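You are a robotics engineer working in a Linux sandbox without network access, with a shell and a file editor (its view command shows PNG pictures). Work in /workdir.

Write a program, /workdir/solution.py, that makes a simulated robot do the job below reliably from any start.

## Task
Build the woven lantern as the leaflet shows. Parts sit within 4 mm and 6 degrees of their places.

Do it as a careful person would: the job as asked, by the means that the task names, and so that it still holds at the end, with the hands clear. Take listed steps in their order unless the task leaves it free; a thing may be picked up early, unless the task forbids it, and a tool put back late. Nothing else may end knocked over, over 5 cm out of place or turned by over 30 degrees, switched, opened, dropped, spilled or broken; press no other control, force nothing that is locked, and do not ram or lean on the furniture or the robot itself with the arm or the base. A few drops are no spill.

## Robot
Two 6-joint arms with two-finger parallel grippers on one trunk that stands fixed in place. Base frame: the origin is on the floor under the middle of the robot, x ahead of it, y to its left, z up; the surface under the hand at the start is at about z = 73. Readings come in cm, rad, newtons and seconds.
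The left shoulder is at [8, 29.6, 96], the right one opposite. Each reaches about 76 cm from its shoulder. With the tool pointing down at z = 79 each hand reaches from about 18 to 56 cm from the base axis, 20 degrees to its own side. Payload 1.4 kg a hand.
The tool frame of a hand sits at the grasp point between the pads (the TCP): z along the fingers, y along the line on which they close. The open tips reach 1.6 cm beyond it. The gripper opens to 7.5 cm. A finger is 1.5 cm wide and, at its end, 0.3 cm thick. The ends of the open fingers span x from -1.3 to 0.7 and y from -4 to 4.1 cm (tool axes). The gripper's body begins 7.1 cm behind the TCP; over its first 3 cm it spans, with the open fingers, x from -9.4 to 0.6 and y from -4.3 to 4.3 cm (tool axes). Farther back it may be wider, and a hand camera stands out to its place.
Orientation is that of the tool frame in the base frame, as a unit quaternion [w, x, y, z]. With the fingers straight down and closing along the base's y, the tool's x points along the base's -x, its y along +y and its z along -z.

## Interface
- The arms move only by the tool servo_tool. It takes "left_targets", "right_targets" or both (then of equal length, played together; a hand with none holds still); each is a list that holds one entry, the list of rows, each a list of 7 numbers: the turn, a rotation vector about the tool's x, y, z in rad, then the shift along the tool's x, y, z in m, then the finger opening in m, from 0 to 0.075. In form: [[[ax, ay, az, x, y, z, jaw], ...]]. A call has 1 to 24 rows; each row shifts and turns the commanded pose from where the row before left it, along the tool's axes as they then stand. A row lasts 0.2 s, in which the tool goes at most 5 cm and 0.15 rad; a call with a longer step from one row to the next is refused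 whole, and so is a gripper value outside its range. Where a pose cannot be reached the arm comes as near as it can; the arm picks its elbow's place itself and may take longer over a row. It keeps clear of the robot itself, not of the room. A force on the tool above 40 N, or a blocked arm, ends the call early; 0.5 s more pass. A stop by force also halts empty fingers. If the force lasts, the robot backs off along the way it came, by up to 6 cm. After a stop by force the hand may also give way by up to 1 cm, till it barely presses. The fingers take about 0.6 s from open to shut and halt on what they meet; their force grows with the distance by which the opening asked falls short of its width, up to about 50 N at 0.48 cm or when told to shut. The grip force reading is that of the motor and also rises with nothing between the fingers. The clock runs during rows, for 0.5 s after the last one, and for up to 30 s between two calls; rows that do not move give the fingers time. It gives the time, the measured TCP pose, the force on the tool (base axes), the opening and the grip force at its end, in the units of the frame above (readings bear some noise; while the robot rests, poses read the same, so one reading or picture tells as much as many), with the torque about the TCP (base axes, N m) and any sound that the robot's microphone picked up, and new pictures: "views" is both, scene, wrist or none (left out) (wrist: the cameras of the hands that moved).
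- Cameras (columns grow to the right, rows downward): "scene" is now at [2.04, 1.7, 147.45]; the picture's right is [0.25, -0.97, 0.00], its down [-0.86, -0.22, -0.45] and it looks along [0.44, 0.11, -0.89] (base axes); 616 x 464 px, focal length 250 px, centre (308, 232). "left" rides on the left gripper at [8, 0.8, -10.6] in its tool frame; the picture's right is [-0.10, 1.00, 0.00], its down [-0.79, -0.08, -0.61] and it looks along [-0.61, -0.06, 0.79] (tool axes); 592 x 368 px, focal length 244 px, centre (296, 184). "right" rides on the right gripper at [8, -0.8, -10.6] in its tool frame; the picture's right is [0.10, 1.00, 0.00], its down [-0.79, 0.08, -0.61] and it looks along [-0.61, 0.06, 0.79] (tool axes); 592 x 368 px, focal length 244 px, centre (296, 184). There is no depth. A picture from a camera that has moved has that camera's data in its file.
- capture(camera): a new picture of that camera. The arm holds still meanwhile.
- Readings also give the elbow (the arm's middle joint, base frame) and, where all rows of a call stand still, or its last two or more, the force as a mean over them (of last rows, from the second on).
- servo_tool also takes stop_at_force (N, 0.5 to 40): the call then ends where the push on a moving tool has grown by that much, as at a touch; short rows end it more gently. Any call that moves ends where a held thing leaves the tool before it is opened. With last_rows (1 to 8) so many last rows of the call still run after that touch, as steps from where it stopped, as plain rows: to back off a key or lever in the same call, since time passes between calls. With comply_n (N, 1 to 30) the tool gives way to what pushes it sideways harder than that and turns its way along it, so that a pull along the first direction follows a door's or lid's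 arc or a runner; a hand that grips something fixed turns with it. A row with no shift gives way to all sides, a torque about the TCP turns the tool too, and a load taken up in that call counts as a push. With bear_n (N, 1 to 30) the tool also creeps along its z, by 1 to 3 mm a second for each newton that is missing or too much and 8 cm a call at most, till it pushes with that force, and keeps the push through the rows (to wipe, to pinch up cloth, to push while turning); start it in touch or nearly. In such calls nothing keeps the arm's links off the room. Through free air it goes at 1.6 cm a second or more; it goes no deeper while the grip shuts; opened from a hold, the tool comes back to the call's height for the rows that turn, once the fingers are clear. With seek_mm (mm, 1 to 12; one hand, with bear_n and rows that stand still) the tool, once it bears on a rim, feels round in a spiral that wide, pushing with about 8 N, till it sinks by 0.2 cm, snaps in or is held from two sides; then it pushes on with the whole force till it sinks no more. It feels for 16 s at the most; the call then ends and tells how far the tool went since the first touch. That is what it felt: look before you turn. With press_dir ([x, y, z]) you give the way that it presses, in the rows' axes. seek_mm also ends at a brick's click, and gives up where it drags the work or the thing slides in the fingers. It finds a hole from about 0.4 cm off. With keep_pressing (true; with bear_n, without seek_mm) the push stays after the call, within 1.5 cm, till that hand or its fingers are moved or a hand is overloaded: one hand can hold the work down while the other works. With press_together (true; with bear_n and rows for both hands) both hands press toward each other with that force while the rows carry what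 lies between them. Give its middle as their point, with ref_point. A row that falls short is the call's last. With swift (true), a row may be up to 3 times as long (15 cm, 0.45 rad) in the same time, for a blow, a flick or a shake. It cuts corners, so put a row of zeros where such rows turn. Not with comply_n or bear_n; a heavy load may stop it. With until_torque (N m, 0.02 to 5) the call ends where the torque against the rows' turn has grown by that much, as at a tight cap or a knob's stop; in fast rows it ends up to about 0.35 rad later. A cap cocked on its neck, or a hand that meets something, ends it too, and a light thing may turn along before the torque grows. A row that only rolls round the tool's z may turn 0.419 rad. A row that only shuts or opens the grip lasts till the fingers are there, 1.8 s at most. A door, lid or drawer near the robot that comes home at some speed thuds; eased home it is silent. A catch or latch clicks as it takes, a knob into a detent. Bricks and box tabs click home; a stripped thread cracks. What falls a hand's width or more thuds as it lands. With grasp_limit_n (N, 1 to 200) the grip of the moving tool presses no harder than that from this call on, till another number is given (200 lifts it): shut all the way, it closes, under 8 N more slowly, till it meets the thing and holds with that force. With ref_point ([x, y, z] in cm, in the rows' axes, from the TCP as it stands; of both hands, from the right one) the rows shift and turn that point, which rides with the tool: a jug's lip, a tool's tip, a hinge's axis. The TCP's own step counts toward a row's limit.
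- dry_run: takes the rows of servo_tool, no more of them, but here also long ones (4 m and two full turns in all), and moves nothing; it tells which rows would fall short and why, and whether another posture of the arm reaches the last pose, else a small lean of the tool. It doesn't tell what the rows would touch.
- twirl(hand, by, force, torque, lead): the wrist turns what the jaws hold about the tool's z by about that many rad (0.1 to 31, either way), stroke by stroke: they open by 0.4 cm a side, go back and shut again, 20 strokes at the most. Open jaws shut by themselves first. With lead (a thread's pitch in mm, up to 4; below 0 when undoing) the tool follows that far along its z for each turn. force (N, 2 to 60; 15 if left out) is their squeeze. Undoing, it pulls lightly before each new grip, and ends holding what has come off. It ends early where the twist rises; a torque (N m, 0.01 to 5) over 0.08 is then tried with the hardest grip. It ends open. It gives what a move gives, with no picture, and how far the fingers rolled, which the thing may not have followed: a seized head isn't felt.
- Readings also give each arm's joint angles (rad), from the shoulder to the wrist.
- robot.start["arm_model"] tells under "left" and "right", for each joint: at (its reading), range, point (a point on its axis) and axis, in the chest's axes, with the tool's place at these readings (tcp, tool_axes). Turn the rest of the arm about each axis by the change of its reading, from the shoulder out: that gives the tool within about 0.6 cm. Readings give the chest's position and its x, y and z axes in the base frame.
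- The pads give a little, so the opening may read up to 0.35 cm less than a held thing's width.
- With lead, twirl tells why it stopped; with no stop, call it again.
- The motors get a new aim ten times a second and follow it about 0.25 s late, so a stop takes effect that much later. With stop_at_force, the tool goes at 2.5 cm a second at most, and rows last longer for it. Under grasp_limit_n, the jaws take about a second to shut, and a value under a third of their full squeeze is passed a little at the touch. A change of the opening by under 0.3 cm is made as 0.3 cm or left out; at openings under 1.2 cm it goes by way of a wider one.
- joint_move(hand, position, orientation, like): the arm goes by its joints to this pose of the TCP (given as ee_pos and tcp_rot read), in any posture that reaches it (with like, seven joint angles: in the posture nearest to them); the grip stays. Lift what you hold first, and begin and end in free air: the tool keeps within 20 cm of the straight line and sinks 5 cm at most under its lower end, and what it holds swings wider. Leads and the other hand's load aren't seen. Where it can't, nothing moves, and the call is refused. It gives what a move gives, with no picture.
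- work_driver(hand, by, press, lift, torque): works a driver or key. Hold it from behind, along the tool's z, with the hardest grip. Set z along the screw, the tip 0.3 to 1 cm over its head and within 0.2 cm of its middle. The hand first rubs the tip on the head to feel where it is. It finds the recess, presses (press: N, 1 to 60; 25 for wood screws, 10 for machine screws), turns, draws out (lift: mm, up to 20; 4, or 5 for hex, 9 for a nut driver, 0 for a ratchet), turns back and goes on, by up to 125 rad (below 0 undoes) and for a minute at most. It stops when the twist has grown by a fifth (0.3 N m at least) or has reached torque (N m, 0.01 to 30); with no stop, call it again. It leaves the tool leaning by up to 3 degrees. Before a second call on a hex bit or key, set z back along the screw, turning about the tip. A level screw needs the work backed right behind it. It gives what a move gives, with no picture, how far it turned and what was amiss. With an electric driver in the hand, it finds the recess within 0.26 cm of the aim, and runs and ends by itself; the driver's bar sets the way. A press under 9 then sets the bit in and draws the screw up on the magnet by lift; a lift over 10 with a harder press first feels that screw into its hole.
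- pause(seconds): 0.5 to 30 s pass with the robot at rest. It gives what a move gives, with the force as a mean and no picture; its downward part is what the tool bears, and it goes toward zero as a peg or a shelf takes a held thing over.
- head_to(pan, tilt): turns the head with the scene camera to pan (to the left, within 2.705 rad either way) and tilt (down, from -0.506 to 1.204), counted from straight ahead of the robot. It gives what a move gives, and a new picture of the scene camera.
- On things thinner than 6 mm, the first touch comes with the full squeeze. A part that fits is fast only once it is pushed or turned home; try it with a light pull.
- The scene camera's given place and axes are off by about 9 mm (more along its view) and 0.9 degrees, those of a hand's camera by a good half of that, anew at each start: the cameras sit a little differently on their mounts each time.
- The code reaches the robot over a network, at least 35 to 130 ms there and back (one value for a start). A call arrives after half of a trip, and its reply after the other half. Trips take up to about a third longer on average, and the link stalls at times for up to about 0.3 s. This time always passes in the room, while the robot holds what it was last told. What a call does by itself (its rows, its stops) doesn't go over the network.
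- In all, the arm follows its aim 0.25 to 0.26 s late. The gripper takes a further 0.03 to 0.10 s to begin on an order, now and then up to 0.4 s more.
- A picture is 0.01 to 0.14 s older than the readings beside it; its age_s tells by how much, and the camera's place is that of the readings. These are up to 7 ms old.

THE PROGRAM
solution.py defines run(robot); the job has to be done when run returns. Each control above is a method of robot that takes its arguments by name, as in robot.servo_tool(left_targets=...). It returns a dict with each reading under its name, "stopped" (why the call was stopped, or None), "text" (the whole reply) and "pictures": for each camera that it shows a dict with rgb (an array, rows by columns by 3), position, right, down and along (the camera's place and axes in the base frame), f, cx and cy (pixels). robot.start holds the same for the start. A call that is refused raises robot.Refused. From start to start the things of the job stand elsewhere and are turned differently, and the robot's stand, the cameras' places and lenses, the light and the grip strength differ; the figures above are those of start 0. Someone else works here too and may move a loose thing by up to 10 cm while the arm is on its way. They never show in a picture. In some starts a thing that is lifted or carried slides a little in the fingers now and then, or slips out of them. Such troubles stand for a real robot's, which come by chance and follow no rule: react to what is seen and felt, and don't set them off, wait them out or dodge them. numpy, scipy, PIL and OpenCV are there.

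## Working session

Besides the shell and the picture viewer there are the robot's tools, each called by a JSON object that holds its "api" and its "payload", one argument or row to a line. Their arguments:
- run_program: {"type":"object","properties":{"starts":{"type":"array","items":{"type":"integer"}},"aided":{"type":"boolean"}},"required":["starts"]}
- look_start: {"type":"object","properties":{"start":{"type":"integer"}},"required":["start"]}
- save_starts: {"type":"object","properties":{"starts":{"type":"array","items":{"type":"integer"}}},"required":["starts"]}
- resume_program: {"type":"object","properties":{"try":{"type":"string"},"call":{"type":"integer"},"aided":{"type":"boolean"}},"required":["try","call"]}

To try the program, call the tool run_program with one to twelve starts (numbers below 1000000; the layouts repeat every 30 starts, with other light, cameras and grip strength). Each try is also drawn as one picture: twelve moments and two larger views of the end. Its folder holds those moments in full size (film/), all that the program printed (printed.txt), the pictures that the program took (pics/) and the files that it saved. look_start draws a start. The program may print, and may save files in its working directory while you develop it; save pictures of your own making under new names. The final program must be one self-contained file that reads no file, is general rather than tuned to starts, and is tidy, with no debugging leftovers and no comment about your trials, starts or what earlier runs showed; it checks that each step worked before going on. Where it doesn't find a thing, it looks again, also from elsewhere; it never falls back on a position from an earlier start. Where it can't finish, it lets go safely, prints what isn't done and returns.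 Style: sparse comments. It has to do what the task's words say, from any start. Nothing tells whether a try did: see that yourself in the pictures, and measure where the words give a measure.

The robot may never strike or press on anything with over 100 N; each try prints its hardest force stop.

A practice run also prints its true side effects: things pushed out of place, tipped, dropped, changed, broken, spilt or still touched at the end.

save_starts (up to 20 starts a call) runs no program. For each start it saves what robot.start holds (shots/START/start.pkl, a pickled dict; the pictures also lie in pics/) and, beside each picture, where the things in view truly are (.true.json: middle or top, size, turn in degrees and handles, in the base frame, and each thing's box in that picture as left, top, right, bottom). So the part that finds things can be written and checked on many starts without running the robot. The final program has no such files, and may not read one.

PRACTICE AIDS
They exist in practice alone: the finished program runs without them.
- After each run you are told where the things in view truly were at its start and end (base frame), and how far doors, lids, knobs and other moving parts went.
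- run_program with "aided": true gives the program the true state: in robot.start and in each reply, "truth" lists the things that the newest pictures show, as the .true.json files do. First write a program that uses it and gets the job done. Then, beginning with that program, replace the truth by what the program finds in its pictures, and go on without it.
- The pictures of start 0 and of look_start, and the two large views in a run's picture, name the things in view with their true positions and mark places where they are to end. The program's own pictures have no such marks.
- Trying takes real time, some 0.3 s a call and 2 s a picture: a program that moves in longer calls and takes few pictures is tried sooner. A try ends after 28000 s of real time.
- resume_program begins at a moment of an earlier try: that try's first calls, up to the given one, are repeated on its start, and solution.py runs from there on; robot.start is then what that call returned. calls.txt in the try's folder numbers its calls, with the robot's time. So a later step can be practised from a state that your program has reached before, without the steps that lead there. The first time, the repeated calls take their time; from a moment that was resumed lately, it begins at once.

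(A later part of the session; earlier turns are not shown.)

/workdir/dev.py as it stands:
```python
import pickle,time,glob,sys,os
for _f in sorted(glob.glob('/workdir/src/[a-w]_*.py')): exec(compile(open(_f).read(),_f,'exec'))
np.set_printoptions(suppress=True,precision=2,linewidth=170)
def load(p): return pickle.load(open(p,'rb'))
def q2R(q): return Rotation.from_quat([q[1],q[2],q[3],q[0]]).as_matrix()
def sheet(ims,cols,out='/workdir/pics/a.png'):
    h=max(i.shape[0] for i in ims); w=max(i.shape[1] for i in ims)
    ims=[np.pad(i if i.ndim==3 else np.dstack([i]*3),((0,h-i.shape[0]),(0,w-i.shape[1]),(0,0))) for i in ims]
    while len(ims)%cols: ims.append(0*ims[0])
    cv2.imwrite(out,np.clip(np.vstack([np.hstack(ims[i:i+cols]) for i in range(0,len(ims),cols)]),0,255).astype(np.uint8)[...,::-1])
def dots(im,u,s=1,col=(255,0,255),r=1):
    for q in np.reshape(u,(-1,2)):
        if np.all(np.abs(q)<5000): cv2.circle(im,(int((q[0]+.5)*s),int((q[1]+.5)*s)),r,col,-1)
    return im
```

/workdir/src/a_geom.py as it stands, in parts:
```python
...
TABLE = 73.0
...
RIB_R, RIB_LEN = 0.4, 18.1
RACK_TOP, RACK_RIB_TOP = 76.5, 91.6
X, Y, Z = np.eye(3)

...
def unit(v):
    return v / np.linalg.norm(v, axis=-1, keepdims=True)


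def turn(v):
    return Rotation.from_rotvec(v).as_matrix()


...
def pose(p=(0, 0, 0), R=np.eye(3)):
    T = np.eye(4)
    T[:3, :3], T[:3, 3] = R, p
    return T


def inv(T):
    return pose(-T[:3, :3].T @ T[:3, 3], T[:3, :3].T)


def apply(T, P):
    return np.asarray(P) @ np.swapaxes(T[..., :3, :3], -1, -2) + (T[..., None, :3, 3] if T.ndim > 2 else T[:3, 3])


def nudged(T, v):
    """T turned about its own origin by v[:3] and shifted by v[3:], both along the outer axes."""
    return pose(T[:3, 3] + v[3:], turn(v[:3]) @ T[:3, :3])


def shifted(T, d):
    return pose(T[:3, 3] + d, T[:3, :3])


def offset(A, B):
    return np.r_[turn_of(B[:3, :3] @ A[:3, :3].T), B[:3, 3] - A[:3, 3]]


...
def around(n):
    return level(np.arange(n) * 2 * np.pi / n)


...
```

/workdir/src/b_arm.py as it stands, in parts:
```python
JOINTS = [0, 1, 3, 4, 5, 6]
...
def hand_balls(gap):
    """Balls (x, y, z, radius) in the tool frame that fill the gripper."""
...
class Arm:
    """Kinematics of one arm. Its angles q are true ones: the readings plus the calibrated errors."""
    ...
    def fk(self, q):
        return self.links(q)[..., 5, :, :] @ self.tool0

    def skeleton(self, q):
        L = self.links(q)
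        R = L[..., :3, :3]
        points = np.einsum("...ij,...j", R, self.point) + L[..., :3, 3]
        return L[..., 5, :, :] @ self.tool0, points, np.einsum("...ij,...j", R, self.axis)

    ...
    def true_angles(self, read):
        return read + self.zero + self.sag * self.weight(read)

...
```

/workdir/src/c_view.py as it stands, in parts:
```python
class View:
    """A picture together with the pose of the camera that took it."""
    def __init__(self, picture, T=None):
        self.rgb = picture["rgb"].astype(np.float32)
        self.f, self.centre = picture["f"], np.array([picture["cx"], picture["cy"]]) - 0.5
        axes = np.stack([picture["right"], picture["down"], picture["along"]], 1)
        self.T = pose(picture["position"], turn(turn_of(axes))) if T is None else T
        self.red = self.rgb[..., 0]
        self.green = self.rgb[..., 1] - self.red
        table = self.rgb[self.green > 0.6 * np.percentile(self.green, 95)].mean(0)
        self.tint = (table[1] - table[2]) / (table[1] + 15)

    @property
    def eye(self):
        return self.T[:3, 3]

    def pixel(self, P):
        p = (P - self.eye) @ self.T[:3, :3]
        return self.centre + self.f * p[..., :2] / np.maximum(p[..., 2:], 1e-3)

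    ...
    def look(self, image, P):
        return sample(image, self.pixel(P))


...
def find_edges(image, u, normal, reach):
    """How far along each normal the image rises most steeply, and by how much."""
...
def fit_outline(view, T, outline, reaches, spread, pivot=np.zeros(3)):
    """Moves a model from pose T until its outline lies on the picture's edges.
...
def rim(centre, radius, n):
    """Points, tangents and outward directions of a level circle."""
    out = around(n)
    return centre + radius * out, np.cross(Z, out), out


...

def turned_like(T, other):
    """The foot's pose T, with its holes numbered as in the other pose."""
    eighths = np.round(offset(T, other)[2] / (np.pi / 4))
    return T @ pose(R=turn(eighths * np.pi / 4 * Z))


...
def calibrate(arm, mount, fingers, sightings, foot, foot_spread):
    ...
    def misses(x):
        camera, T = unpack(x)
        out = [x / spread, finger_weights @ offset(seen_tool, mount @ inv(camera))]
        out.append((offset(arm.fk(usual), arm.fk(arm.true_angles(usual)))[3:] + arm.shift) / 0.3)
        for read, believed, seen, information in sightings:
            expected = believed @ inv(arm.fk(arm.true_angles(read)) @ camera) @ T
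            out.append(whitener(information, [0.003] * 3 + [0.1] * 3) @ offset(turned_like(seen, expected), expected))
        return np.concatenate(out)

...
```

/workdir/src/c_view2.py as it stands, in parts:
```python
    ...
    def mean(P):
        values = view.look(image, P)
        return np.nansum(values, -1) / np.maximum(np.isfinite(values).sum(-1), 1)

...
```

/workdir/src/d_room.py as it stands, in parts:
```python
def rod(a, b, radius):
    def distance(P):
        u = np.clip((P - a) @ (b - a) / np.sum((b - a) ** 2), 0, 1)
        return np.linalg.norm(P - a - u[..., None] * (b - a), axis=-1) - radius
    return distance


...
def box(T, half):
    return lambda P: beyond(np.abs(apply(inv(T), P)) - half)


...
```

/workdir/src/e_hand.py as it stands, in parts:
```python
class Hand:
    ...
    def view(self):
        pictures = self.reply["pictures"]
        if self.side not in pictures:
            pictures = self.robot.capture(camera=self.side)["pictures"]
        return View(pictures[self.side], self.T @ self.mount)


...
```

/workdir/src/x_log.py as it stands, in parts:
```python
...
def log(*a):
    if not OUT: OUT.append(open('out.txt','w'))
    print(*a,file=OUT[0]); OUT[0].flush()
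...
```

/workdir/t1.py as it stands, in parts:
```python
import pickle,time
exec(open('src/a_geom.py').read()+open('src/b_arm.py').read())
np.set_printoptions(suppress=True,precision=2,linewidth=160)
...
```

```bash
cd /workdir && cat > t7.py <<'E'
from dev import *
import re
st,D=load('runs/013_start0/dry.pkl'); arm=Arm(st,'left')
bad=[];good=[]
for Ts,qs,t in D:
    m=re.search(r'\(row (\d+): ([^;]*);(?: short by ([\d.]+))?',t)
    i=int(m.group(1))-1 if m else len(Ts)
    if m and 'body' in m.group(2) and i>0 and qs[i] is not None and float(m.group(3))>0.25:
        j=min(float(m.group(3))/1.25,1)
        if qs[i-1] is not None: bad.append(qs[i]+(qs[i-1]-qs[i])*j)
bad=np.array(bad)
hb=hand_balls(3)
def parts(q):
    T,P,A=arm.skeleton(q); B=apply(T,hb[:,:3]); r=hb[:,3]
    return [ (f(B)-r).min() for f in (box(pose([0,0,84.7]),[15,42,2.8]), rod(P[0]-3*Z,P[0]+3*Z,5), rod(P[1],P[2],3.8))]
M=np.array([parts(q) for q in bad]); k=M.argmin(1); m=M.min(1)
for j in range(3): print(j,(k==j).sum(),np.percentile(m[k==j],[0,10,50,90,100]))
for q,mm in zip(bad[m>1],M[m>1]):
    T=arm.fk(q); print(T[:3,3].round(1),apply(T,[8,.8,-11.8]).round(1),np.degrees(q).round(0),mm)
for q,mm in list(zip(bad[m<-1.5],M[m<-1.5]))[:12]:
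    T=arm.fk(q); print('neg',T[:3,3].round(1),apply(T,[8,.8,-11.8]).round(1),np.degrees(q).round(0),mm)
E
python3 t7.py | cut -c1-170
```

```text
0 82 [-2.27 -1.61  0.54  2.92  3.88]
1 21 [-1.1  -1.03  0.25  1.84  2.14]
2 110 [-0.91 -0.66  0.67  2.29  3.52]
[22.  40.4 82. ] [14.3 49.1 90.3] [-38.  -7. 149.  35.  70. -82.] [2.45 9.42 9.81]
[16.4 13.5 90.6] [ 7.6 21.7 98.3] [ 61. -28. 143.  43.  98.  20.] [1.53 2.26 1.39]
[21.5 42.2 79.8] [16.6 34.1 90.4] [-41.   3. 147.  23.  93.  23.] [1.4  4.56 5.39]
[12.1  9.4 91.2] [ 8.  21.5 97.6] [ 75. -30. 144.  37.  93.   6.] [2.06 2.03 1.03]
[22.3 14.4 91. ] [11.8 23.1 95.3] [ 47. -36. 151.  27.  96.   8.] [5.47 1.93 1.18]
[18.4 15.8 84.9] [11.5 18.9 97. ] [ 43.   1. 136.  45.  89.  24.] [2.21 5.82 5.03]
[23.9 23.3 85.5] [13.2 24.4 95. ] [ 20. -15. 146.  35.  95.  18.] [5.19 2.36 1.8 ]
[14.7 39.  93.2] [ 18.5  30.6 104.1] [-57. -32. 138.  72.  95.  62.] [4.1  4.55 3.52]
[22.6  2.6 80.1] [21.  11.  91.5] [ 60.  29. 111.  38.  89. -13.] [ 3.51 16.63 15.29]
[21.8 28.8 80.3] [13.8 28.1 92.2] [  1.   1. 148.  31.  90.  11.] [2.37 1.11 1.47]
[21.  25.4 82.4] [13.9 19.7 93.4] [  9. -12. 152.  36.  94.  53.] [2.89 6.5  6.59]
[20.1 14.6 84.8] [14.1 21.3 96. ] [ 47.  -0. 136.  40.  90.   4.] [2.73 4.74 3.9 ]
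[20.8 27.1 80.2] [14.8 32.7 91.9] [ 17.  -2. 151.  30.  90. -21.] [2.13 1.27 1.95]
[20.5 34.1 84.1] [14.7 28.2 95.7] [-23. -10. 147.  42.  90.  28.] [2.88 2.31 1.97]
[17.1 26.2 94.8] [  7.1  19.2 102.3] [ 32. -42. 138.  76. 113.  69.] [5.8  3.72 2.72]
[19.8 32.9 82.2] [11.2 37.7 92.5] [ -8. -19. 157.  33.  85. -32.] [2.12 1.16 1.95]
[22.6 18.4 78.4] [20.8 26.  90.3] [ 42.  14. 140.  27.  91. -30.] [3.51 7.4  8.02]
[15.  33.6 96.1] [  7.5  37.  107.8] [-10. -33. 132.  80.  89. -29.] [7.09 3.14 2.28]
[23.4 18.6 77.4] [21.5 30.6 85.1] [ 28.   2. 158.   5.  72. -47.] [3.42 7.91 9.74]
[27.8 43.8 78.2] [18.8 34.1 83.7] [-28.   4. 159. -13. 102.  20.] [ 2.11  7.54 11.06]
[20.2 12.2 86.1] [14.3 20.5 96.1] [ 51.  -4. 136.  37.  90.   1.] [2.82 5.35 4.49]
[21.5 36.4 80.1] [14.2 30.5 90.9] [-25.  -4. 152.  25.  92.  19.] [1.06 1.46 2.6 ]
[24.8 26.2 85.4] [15.  28.4 95.6] [ 11. -11. 143.  37.  91.   3.] [5.77 1.94 1.13]
[26.3 24.8 86.8] [14.1 26.1 94. ] [ 16. -23. 150.  29.  96.  13.] [4.24 2.04 1.57]
[17.9 48.  78.9] [21.9 38.6 88.9] [-59.   5. 147.  22. 100.  58.] [ 2.38 11.59 12.51]
[19.8 25.5 82.2] [ 9.7 22.5 91.9] [ 17. -21. 158.  32.  98.  37.] [1.91 1.84 2.83]
[25.9 54.3 78.4] [18.2 44.5 85.4] [-50.  15. 140.  -1.  92.   5.] [ 2.11 12.08 13.99]
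[11.9 37.8 93.3] [  2.5  35.9 104. ] [-46. -39. 140.  72.  86. -30.] [4.26 2.68 1.38]
[20.  32.8 87.5] [13.6 24.9 97.5] [-14. -27. 148.  50.  97.  41.] [3.07 2.98 2.77]
[15.5 32.1 93.2] [  9.   36.8 105. ] [  1. -31. 138.  73.  90. -29.] [4.19 2.88 1.9 ]
[12.1 38.6 92.9] [ 11.1  26.6 100.6] [-45. -51. 145.  69. 106.  41.] [3.78 1.55 1.27]
[20.  41.1 87.6] [15.2 34.5 99.3] [-43.  -7. 135.  51.  90.  17.] [3.04 4.27 3.07]
[22.6 22.8 80.4] [20.1 30.5 92.1] [ 31.   4. 145.  31.  90. -35.] [3.69 6.02 6.2 ]
[18.6 45.2 84.6] [20.2 33.7 92.9] [-46. -14. 148.  34. 106.  53.] [1.49 8.11 8.  ]
[20.8 41.7 84. ] [14.9 33.8 94.4] [-40.  -8. 145.  35.  93.  18.] [2.69 2.87 2.37]
[13.5 21.5 95.5] [ 19.8  28.7 106.1] [ 58. -36. 134.  79.  83. -68.] [6.47 4.09 3.06]
[14.1 45.  80.7] [14.4 36.8 92.4] [-69.   1. 147.  31.  90.  29.] [1.86 4.18 4.38]
[21.4 35.2 84.2] [17.2 24.  92. ] [-11. -24. 155.  38. 110.  60.] [2.81 5.88 5.76]
[19.2 27.5 89.5] [ 14.7  18.8 100. ] [  3. -30. 145.  62.  98.  71.] [2.46 4.17 3.3 ]
[20.8  5.7 85.9] [24.2 14.9 96.2] [ 61.  10. 122.  42.  83. -44.] [ 2.81 15.61 14.61]
[14.4 46.2 84.1] [10.2 37.9 94.9] [-63.  -7. 144.  37.  91.   5.] [2.63 1.76 1.06]
[25.3 28.2 84. ] [14.6 29.4 93.4] [  5. -12. 149.  29.  91.   3.] [3.57 1.42 1.12]
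[20.4 38.3 85.8] [14.5 31.4 96.8] [-34. -13. 144.  44.  92.  21.] [2.99 2.08 1.42]
[22.2 21.8 83. ] [29.3 29.5 92.8] [  29.   -9.  148.   43.   78. -100.] [1.54 8.49 8.16]
[20.9 24.1 82.4] [15.6 30.9 93.9] [ 26.  -6. 148.  36.  89. -20.] [2.96 1.74 1.54]
[12.1 37.4 96.7] [ 12.2  26.9 106.4] [-52. -43. 133.  80.  99.  42.] [7.62 3.07 2.08]
[20.9 22.5 83.5] [17.1 29.3 95.4] [ 33.  -3. 143.  41.  90. -22.] [3.18 3.18 2.64]
[26.9 43.7 78.5] [18.1 35.7 86.4] [-32.   5. 150.   3.  95.  13.] [1.4  6.63 9.06]
[10.9 39.6 95.1] [  1.9  38.5 106.1] [-53. -34. 134.  76.  87. -41.] [6.03 3.81 2.8 ]
[ 9.9 38.3 95.9] [  3.3  35.4 108.3] [-52. -29. 131.  81.  91. -22.] [6.89 2.65 1.66]
[30.2 27.9 76.3] [18.8 21.8 82.3] [ 13.   9. 157. -10. 111.  41.] [ 1.95  9.99 11.34]
[20.5 13.6 82.2] [15.2 19.5 94.1] [ 47.  11. 132.  38.  90.   5.] [2.92 6.81 6.17]
[21.9 35.3 81.6] [13.8 33.9 93.3] [-18.  -0. 146.  34.  90.  -3.] [3.49 1.29 1.03]
[19.  10.4 86.8] [10.7 16.4 96.8] [ 55.  -3. 133.  40.  95.  24.] [2.24 7.79 7.  ]
[18.2 43.9 82.7] [16.7 37.  95.1] [-57.   6. 138.  41.  88.  27.] [1.94 6.11 5.58]
[22.  35.8 77.9] [17.3 29.5 89.8] [-28.   9. 149.  24.  90.  31.] [1.46 4.7  5.98]
[20.1 25.9 78.7] [13.9 22.7 91.2] [  2.   5. 152.  28.  87.  36.] [1.37 4.26 5.14]
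[20.  29.7 84.2] [14.5 35.5 96.1] [ 10. -12. 148.  44.  90. -30.] [2.83 2.1  1.85]
[25.2 33.6 89.4] [13.  26.7 92.1] [  5. -48. 160.  30. 116.  29.] [2.28 1.12 1.61]
[16.4 28.5 96. ] [  8.6  22.  106. ] [  4. -39. 134.  78.  98.  48.] [6.94 3.71 2.66]
[14.2 36.1 94.7] [  4.1  38.1 104.6] [-33. -41. 137.  74.  82. -39.] [5.6  3.14 2.11]
[21.3 34.7 88.2] [13.7 29.5 99.2] [-20. -17. 141.  51.  92.  19.] [4.66 2.02 1.07]
[20.4 39.5 84. ] [14.2 33.8 95.5] [-36.  -4. 142.  40.  90.  12.] [2.87 2.09 1.38]
[20.6 15.6 87. ] [24.  25.3 96.9] [ 47. -10. 139.  45.  80. -58.] [ 3.12 10.64 10.1 ]
[20.3 -1.3 84.3] [12.9  6.2 94. ] [ 65.  20. 112.  36.  95.  23.] [ 2.35 17.91 16.45]
[18.1 28.4 92. ] [ 12.5  21.6 103.3] [ -4. -31. 140.  68.  93.  51.] [3.35 4.17 3.11]
[21.2 10.9 84. ] [21.4 21.7 93.4] [ 51.  -0. 138.  31.  82. -34.] [2.9  9.53 9.11]
[15.5 33.3 97.9] [  8.   38.6 108.9] [ -9. -35. 128.  83.  87. -39.] [8.85 3.55 2.63]
[19.2 42.1 82. ] [13.7 35.1 93.2] [-45.  -2. 145.  33.  91.  12.] [1.45 2.3  2.09]
[21.3  7.7 84.3] [19.8 18.7 93.3] [ 55.   3. 134.  28.  84. -22.] [ 2.87 10.06  9.56]
[13.1 21.2 92.4] [ 1.1 24.5 99.5] [ 65. -50. 146.  67. 111.  50.] [3.31 1.93 1.22]
[21.3 20.7 81.6] [15.7 28.  92.6] [ 33.  -3. 147.  30.  89. -14.] [2.75 2.14 2.21]
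[13.7 24.3 97.1] [  4.2  23.9 107.8] [ 29. -38. 131.  81.  94.  35.] [8.04 3.15 2.23]
[22.6 43.5 75.5] [21.8 36.1 87.8] [-48.  22. 139.  21.  88.  41.] [ 3.88 10.43 11.87]
[23.5  6.8 77.6] [19.3 18.5 84.7] [ 51.  13. 145.  -4.  83. -14.] [ 1.24 10.45 12.9 ]
[19.2 27.2 79.5] [12.7 24.7 91.9] [  0.   2. 152.  30.  88.  28.] [2.12 1.98 2.76]
[23.5 35.6 89.1] [13.4 27.  94.4] [ -7. -39. 154.  38. 110.  32.] [4.63 1.43 1.18]
[22.6 21.  80.7] [21.2 29.3 92.3] [ 36.   3. 145.  31.  89. -39.] [3.5  7.18 7.26]
[17.  49.2 89.2] [10.2 37.1 92.5] [-58. -41. 158.  20.  94.   5.] [2.74 1.02 1.12]
[18.5 13.5 88.8] [ 8.9 21.4 96. ] [ 56. -26. 146.  35.  99.  19.] [2.22 2.39 1.66]
[16.4 33.2 95.7] [ 11.8  22.5 104. ] [-10. -43. 136.  77. 107.  59.] [6.57 3.53 2.5 ]
[17.2 48.1 87.3] [11.8 36.6 93.6] [-56. -27. 152.  26.  96.  11.] [3.85 1.71 1.35]
[19.8 19.9 84.6] [14.5 25.7 96.5] [ 37.  -3. 140.  44.  90.  -4.] [2.76 2.19 1.28]
[21.4 22.5 85.9] [13.  24.8 97.3] [ 23.  -9. 141.  45.  91.  13.] [5.25 2.12 1.24]
[20.2  5.6 83.8] [12.9 12.3 94.1] [ 59.  12. 125.  35.  93.  20.] [ 2.43 12.13 11.41]
[18.5 45.9 92.1] [12.5 34.9 98.9] [-49. -31. 142.  43.  97.  15.] [5.93 2.18 1.21]
[15.1 26.6 96.9] [ 11.4  37.1 105.8] [ 17. -45. 133.  80.  77. -48.] [7.77 3.21 2.2 ]
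neg [20.7 23.8 77.3] [12.8 28.9 88.1] [ 24.   2. 157.  14.  89.  -4.] [-1.75 -0.62  3.13]
neg [20.1 34.4 76.2] [12.2 33.7 88. ] [-16.  10. 154.  17.  90.  -5.] [-1.79 -0.32  3.31]
neg [16.5 45.  77.4] [11.5 37.2 88.3] [-56.   7. 151.  16.  91.   7.] [-1.52  1.95  4.51]
neg [23.1 38.9 80. ] [11.1 40.4 87.5] [-32. -12. 161.  11.  76. -33.] [-2.27  3.59  6.36]
neg [18.7 36.9 75.9] [11.1 39.2 87.7] [-20.   9. 156.  15.  90. -30.] [-2.07  2.51  5.64]
neg [20.1 23.2 76. ] [12.5 25.4 87.8] [ 22.  12. 152.  17.  90.  12.] [-1.96  1.06  4.3 ]
neg [22.4 17.  82.1] [ 9.6 18.2 88.2] [ 48. -15. 158.  14. 112.  42.] [-1.62  5.79  7.67]
neg [19.  40.2 76.4] [10.6 43.  87.6] [-30.   7. 156.  15.  87. -44.] [-2.04  5.77  8.2 ]
neg [21.4 28.1 77.2] [14.3 34.4 87.8] [ 11.   0. 159.  14.  87. -26.] [-1.99  1.44  4.79]
neg [24.  27.7 79.1] [12.7 28.7 87.7] [  8.  -9. 161.   9.  92.   6.] [-2.11 -0.23  3.62]
```

```bash
cd /workdir && python3 - <<'E'
import re
s=open('src/c_view.py').read()
s=s.replace('''        self.tint = (table[1] - table[2]) / (table[1] + 15)
''','''        self.cane = self.rgb[..., 1] - 1.08 * table[1] / table[2] * self.rgb[..., 2]
''')
i=s.index('def turned_like')
s=s[:i]+'''def rack_outline(view):
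    def outline(eye, reach):
        for out in around(4):
            along, u = np.cross(Z, out), np.linspace(-0.92, 0.92, 24)[:, None]
            edge = lambda half: (out + u * along) * half
            yield view.red, 12, edge(RACK_BLOCK), along + 0 * u, -out + 0 * u
            if out @ (eye - out * RACK_PLATE) > 2:
                yield view.green, 15, edge(RACK_PLATE) + (TABLE - RACK_TOP) * Z, along + 0 * u, out + 0 * u
    return outline


def find_rack(view, near, reach=3):
    """The rack's pose (origin in the middle of its top), the information matrix and the fit's quality."""
    grid = np.mgrid[-reach:reach:0.25, -reach:reach:0.25, 0:1].reshape(3, -1).T[:, None]
    wood, scores, guesses = np.clip(-view.green / 20, -1, 1) + view.red / 128, [], []
    _, _, P, _, rising = zip(*rack_outline(view)(apply(inv(near), view.eye), 0))
    inward = np.vstack([d if p[0, 2] == 0 else -d for p, d in zip(P, rising)])
    for yaw in np.linspace(-0.12, 0.12, 7):
        guesses.append(near @ pose(R=turn(yaw * Z)))
        inside, outside = (view.look(wood, grid + apply(guesses[-1], np.vstack(P) + d * inward)) for d in (0.4, -0.4))
        scores.append(np.nansum(inside - outside, 1))
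    i, j = np.unravel_index(np.argmax(scores), np.shape(scores))
    T = fit_outline(view, shifted(guesses[i], grid[j, 0]), rack_outline(view), (7, 5), [0.03] * 3 + [2] * 3)[0]
    return fit_outline(view, T, rack_outline(view), (4, 3, 2, 2), [0.1] * 3 + [2] * 3)


def turned_like(T, other):
    """The foot's pose T, with its holes numbered as in the other pose."""
    eighths = np.round(offset(T, other)[2] / (np.pi / 4))
    return T @ pose(R=turn(eighths * np.pi / 4 * Z))


def whitener(information, jitter):
    covariance = np.linalg.inv(information + 1e-6 * np.eye(6)) + np.diag(np.square(jitter))
    return np.linalg.cholesky(np.linalg.inv(covariance)).T


def calibrate(arm, mount, fingers, sightings, marks, doubt):
    """Fits the joints' errors and the camera's mount to sightings of marks that stand on the table.

    Returns the mount, the marks' poses and the misfit.
    """
    spread = np.r_[[0.012] * 3, [0.05] * 3, [0.002] * 4, [0.007] * 3, [0.5] * 3, [1.5] * 3, doubt * len(marks)]
    seen_tool, finger_weights = fingers[0], whitener(fingers[1], [0.002] * 3 + [0.02] * 3)
    usual = np.mean([s[1] for s in sightings], 0)

    def unpack(x):
        arm.zero, arm.sag, arm.shift = x[:6], np.r_[0, x[6:10], 0], x[16:19]
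        return nudged(mount, x[10:16]), [nudged(T, np.r_[0, 0, d, 0]) for T, d in zip(marks, x[19:].reshape(-1, 3))]

    def misses(x):
        camera, poses = unpack(x)
        out = [x / spread, finger_weights @ offset(seen_tool, mount @ inv(camera))]
        out.append((offset(arm.fk(usual), arm.fk(arm.true_angles(usual)))[3:]) / 0.3)
        for mark, read, believed, seen, information in sightings:
            expected = believed @ inv(arm.fk(arm.true_angles(read)) @ camera) @ poses[mark]
            out.append(whitener(information, [0.003] * 3 + [0.1] * 3) @ offset(turned_like(seen, expected), expected))
        return np.concatenate(out)

    fit = least_squares(misses, np.zeros(len(spread)), x_scale=spread, loss="soft_l1", f_scale=2, max_nfev=12)
    return (*unpack(fit.x), np.sqrt(np.mean(fit.fun[len(spread) + 9:] ** 2)))


'''
s=s.replace('''(offset(arm.fk(usual), arm.fk(arm.true_angles(usual)))[3:]) / 0.3''','''(offset(arm.fk(usual), arm.fk(arm.true_angles(usual)))[3:] + arm.shift) / 0.3''')
open('src/c_view.py','w').write(s)
s=open('src/a_geom.py').read()
s=s.replace("RACK_TOP, RACK_RIB_TOP = 76.5, 91.6\n","RACK_TOP, RACK_DEPTH = 76.5, 3.0\nRACK_BLOCK, RACK_PLATE = np.array([4.3, 8.25, 0]), np.array([4.4, 9.7, 0])\nRACK_HOLES = np.array([(x, y, 0) for x in (-2.5, 2.5) for y in (-6.3, -2.1, 2.1, 6.3)])\n")
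open('src/a_geom.py','w').write(s)
E
cat > t8.py <<'E'
from dev import *
L=load('runs/012_start0/log.pkl'); S=load('runs/012_start0/state.pkl')
arm=Arm(L[0],'left'); arm.__dict__.update(S['left']['arm']); mount=S['left']['mount']
rack=pose([*np.mean(S['slots'],0)[:2],76.5])
ims=[]
for i,r in enumerate(L):
    if i==0 or 'left' not in r['pictures'] or 'left_joint angles' not in r: continue
    v=View(r['pictures']['left'],arm.fk(arm.true_angles(np.array(r['left_joint angles'])[JOINTS]))@mount)
    u=v.pixel(rack[:3,3])
    if not(30<u[0]<560 and 0<u[1]<300) or (i>60 and i%3): continue
    T,I,q=find_rack(v,rack); d=offset(rack,T); sd=np.sqrt(np.diag(np.linalg.inv(I)))
    print(i,np.degrees(d[:3]).round(1),d[3:],round(q,2),sd[3:])
    im=cv2.resize(v.rgb,None,fx=2,fy=2)
    for _,_,P,_,_ in rack_outline(v)(apply(inv(T),v.eye),2): dots(im,v.pixel(apply(T,P)),2)
    dots(im,v.pixel(apply(T,RACK_HOLES)),2,(0,0,255),2)
    x=int(np.clip(u[0]*2-220,0,1184-440)); y=int(np.clip(u[1]*2-150,0,736-300)); ims.append(im[y:y+300,x:x+440])
sheet(ims[:12],4)
E
python3 t8.py
```

```text
2 [-0.7  1.7 -1. ] [ 0.04 -0.43 -0.52] 0.59 [0.09 0.11 0.12]
4 [ 0.1 -0.5 -0.3] [-0.07 -0.19 -0.22] 0.85 [0.07 0.05 0.05]
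5 [-0.1 -0.6 -0.4] [ 0.   -0.31 -0.25] 0.87 [0.07 0.05 0.05]
6 [-2.1  2.  -0.8] [ 0.28 -0.38 -0.13] 0.76 [0.02 0.01 0.05]
11 [-1.2  1.8 -1.7] [ 0.44 -0.81 -0.79] 0.8 [0.06 0.07 0.08]
27 [1.8 1.3 0.8] [ 0.12 -0.22  0.8 ] 0.74 [0.03 0.02 0.06]
32 [ 0.7 -0.2  0.1] [-0.09  0.28 -0.07] 0.7 [0.07 0.08 0.07]
46 [ 0.7  1.4 -0. ] [ 0.24 -0.07  0.63] 0.74 [0.03 0.02 0.08]
51 [-0.2 -1.  -0.4] [ 0.23 -0.3  -0.03] 0.88 [0.07 0.08 0.07]
58 [-0.1 -0.7 -0.4] [ 0.17 -0.19 -0.11] 0.85 [0.07 0.08 0.08]
81 [-2.4  1.3 -1.9] [-0.4   0.27  0.29] 0.91 [0.1  0.07 0.1 ]
102 [-0.  -0.7 -0.5] [ 0.03 -0.19 -0.29] 0.88 [0.07 0.05 0.07]
201 [0.8 0.3 0.4] [-0.53  0.59  0.52] 0.6 [0.13 0.19 0.15]
231 [ 0.7 -0.1  0.4] [-0.31  0.5   0.46] 0.69 [0.1  0.14 0.11]
```

View /workdir/pics/a.png

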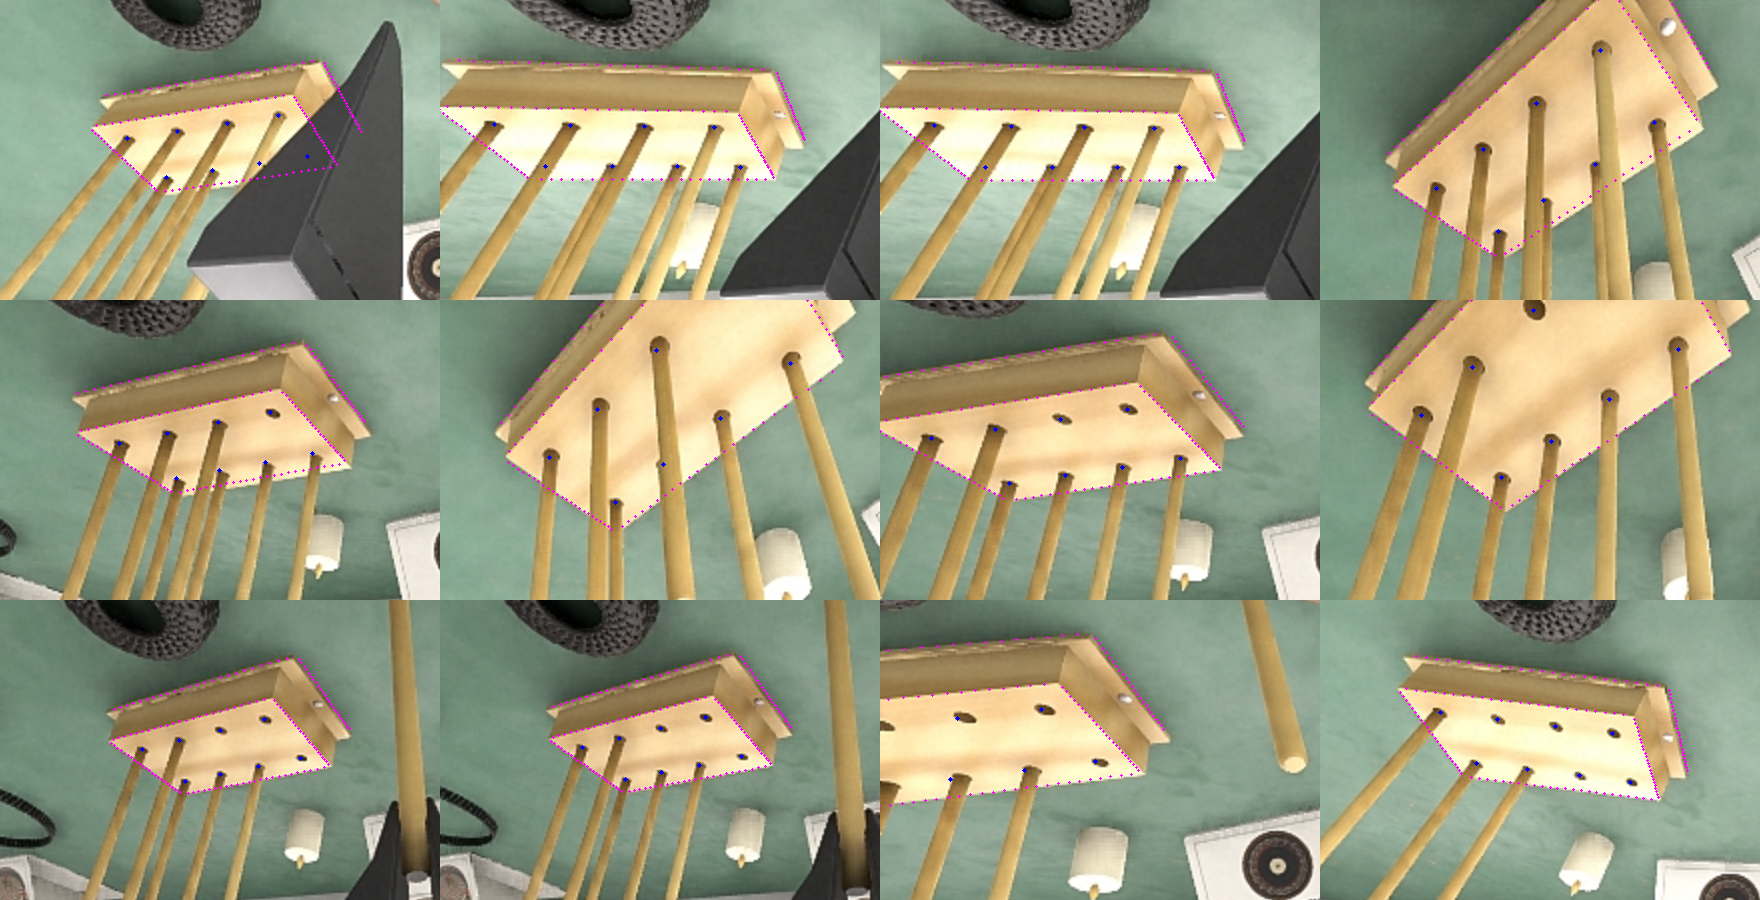

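```bash
cd /workdir && python3 - <<'E'
s=open('src/c_view.py').read()
a=s.index('def rack_outline'); b=s.index('def find_rack')
s=s[:a]+'''def rack_outline(view):
    def outline(eye, reach):
        for out in around(4):
            u = np.linspace(-0.92, 0.92, 24)[:, None]
            along, outward = np.cross(Z, out) + 0 * u, out + 0 * u
            top, plate = (out + u * along) * RACK_BLOCK, (out + u * along) * RACK_PLATE
            facing = out @ (eye - out * RACK_PLATE)
            if facing > 2:
                yield view.red, 20, top, along, -outward
                yield view.green, 15, plate + (TABLE - RACK_TOP) * Z, along, outward
            elif -facing > eye[2] * (out @ (out * (RACK_PLATE - RACK_BLOCK))) / 2.5:
                yield view.green, 15, top, along, outward
            elif facing < 0:
                yield view.green, 15, plate + (TABLE + 0.6 - RACK_TOP) * Z, along, outward
    return outline


'''+s[b:]
s=s.replace('''    wood, scores, guesses = np.clip(-view.green / 20, -1, 1) + view.red / 128, [], []
    _, _, P, _, rising = zip(*rack_outline(view)(apply(inv(near), view.eye), 0))
    inward = np.vstack([d if p[0, 2] == 0 else -d for p, d in zip(P, rising)])
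''','''    wood, scores, guesses = np.clip(-view.green / 20, -1, 1) + view.red / 128, [], []
    images, _, P, _, rising = zip(*rack_outline(view)(apply(inv(near), view.eye), 0))
    inward = np.vstack([d if image is view.red else -d for image, d in zip(images, rising)])
''')
open('src/c_view.py','w').write(s)
E
cat > t9.py <<'E'
from dev import *
import dev
L=load('runs/012_start0/log.pkl'); S=load('runs/012_start0/state.pkl')
arm=Arm(L[0],'left'); arm.__dict__.update(S['left']['arm']); mount=S['left']['mount']
rack=pose([*np.mean(S['slots'],0)[:2],76.5])
V=[]
for i,r in enumerate(L):
    if i==0 or 'left' not in r['pictures'] or 'left_joint angles' not in r: continue
    v=View(r['pictures']['left'],arm.fk(arm.true_angles(np.array(r['left_joint angles'])[JOINTS]))@mount)
    u=v.pixel(rack[:3,3])
    if not(30<u[0]<560 and 0<u[1]<300): continue
    T,I,q=find_rack(v,rack)
    if q>0.6: V.append((i,v,T))
obs=[]
for k,(i,v,T) in enumerate(V):
    eye=apply(inv(T),v.eye)
    for im,least,P,al,ri in rack_outline(v)(eye,2):
        u=v.pixel(apply(T,P)); n=unit(v.pixel(apply(T,P+.01*al))-u)[:,::-1]*[1,-1]; n*=np.sign(np.sum(n*(v.pixel(apply(T,P+.01*ri))-u),1))[:,None]
        s,h=find_edges(im,u,n,3); g=h>least
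        top=abs(P[0,2])<.01; half=RACK_BLOCK if top else RACK_PLATE
        obs.append((k,0 if top else 1,P[g]/(half+Z),(u+s[:,None]*n)[g],n[g]))
    for h in RACK_HOLES:
        c=apply(T,h); u0=v.pixel(c)
        if v.look(v.cane,c[None]+2*Z)[0]>25 or not v.look(v.red,c[None])[0]<130: continue
        P,al,ri=rim(h,.47,12); u=v.pixel(apply(T,P)); n=unit(v.pixel(apply(T,P+.01*al))-u)[:,::-1]*[1,-1]; n*=np.sign(np.sum(n*(v.pixel(apply(T,P+.01*ri))-u),1))[:,None]
        s,hh=find_edges(v.red,u,n,2); g=hh>30; obs.append((k,2,np.c_[P-h,h+0*P][g],(u+s[:,None]*n)[g],n[g]))
def res(x):
    out=[]
    for k,kind,P,e,n in obs:
        T=nudged(V[k][2],x[6+6*k:12+6*k])
        if kind==2: Q=P[:,:3]*x[4]/.47+P[:,3:]
        else: Q=P*np.r_[x[2*kind:2*kind+2],1]+(kind==1)*x[5]*Z
        out.append(np.sum((V[k][1].pixel(apply(T,Q))-e)*n,1))
    return np.concatenate(out)
f=least_squares(res,np.r_[4.3,8.25,4.4,9.7,.47,0,np.zeros(6*len(V))],loss='cauchy',f_scale=.3,max_nfev=15)
print(f.x[:6],np.median(np.abs(f.fun)),sum(o[1]==2 for o in obs))
for k,(i,v,T) in enumerate(V):
    d=offset(rack,nudged(T,f.x[6+6*k:12+6*k])); print(i,np.degrees(d[:3]).round(1),d[3:],end=' | ')
E
python3 t9.py
```

```text
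[4.34 8.23 4.64 9.52 0.43 0.09] 0.09768779870134277 44
4 [-0.   0.  -0.6] [-0.14 -0.09 -0.15] | 5 [-0.1  0.1 -0.6] [-0.18 -0.14 -0.11] | 6 [-0.5 -0.7 -0.1] [ 0.23 -0.21  0.31] | 11 [ 0.1 -0.6 -0.3] [ 0.05 -0.03 -0.08] | 27 [-0.8 -0.8 -0.1] [ 0.38 -0.32  0.32] | 32 [ 0.3 -0.5 -0.1] [ 0.09  0.17 -0.2 ] | 46 [-1.2 -0.7 -0.2] [ 0.37 -0.16  0.26] | 51 [-0.2 -0.6 -0.3] [ 0.17 -0.13  0.08] | 58 [-0.2 -0.5 -0.3] [ 0.16 -0.07 -0.05] | 76 [-0.4 -0.7  0.1] [ 0.32 -0.35  0.32] | 81 [ 0.1 -0.1 -0.2] [ 0.1   0.26 -0.18] | 97 [-0.3 -1.  -0.2] [ 0.36 -0.31  0.36] | 102 [ 0.  -0.6 -0.4] [-0.08 -0.03 -0.12] | 211 [-0.1 -0.5 -0.2] [0.07 0.06 0.13] | 224 [-0.  -0.3 -0.4] [-0.16 -0.08 -0.04] | 231 [ 0.1 -0.4 -0.1] [0.05 0.11 0.16] | 242 [-0.  -0.4 -0.2] [ 0.14  0.01 -0.04] | 
```

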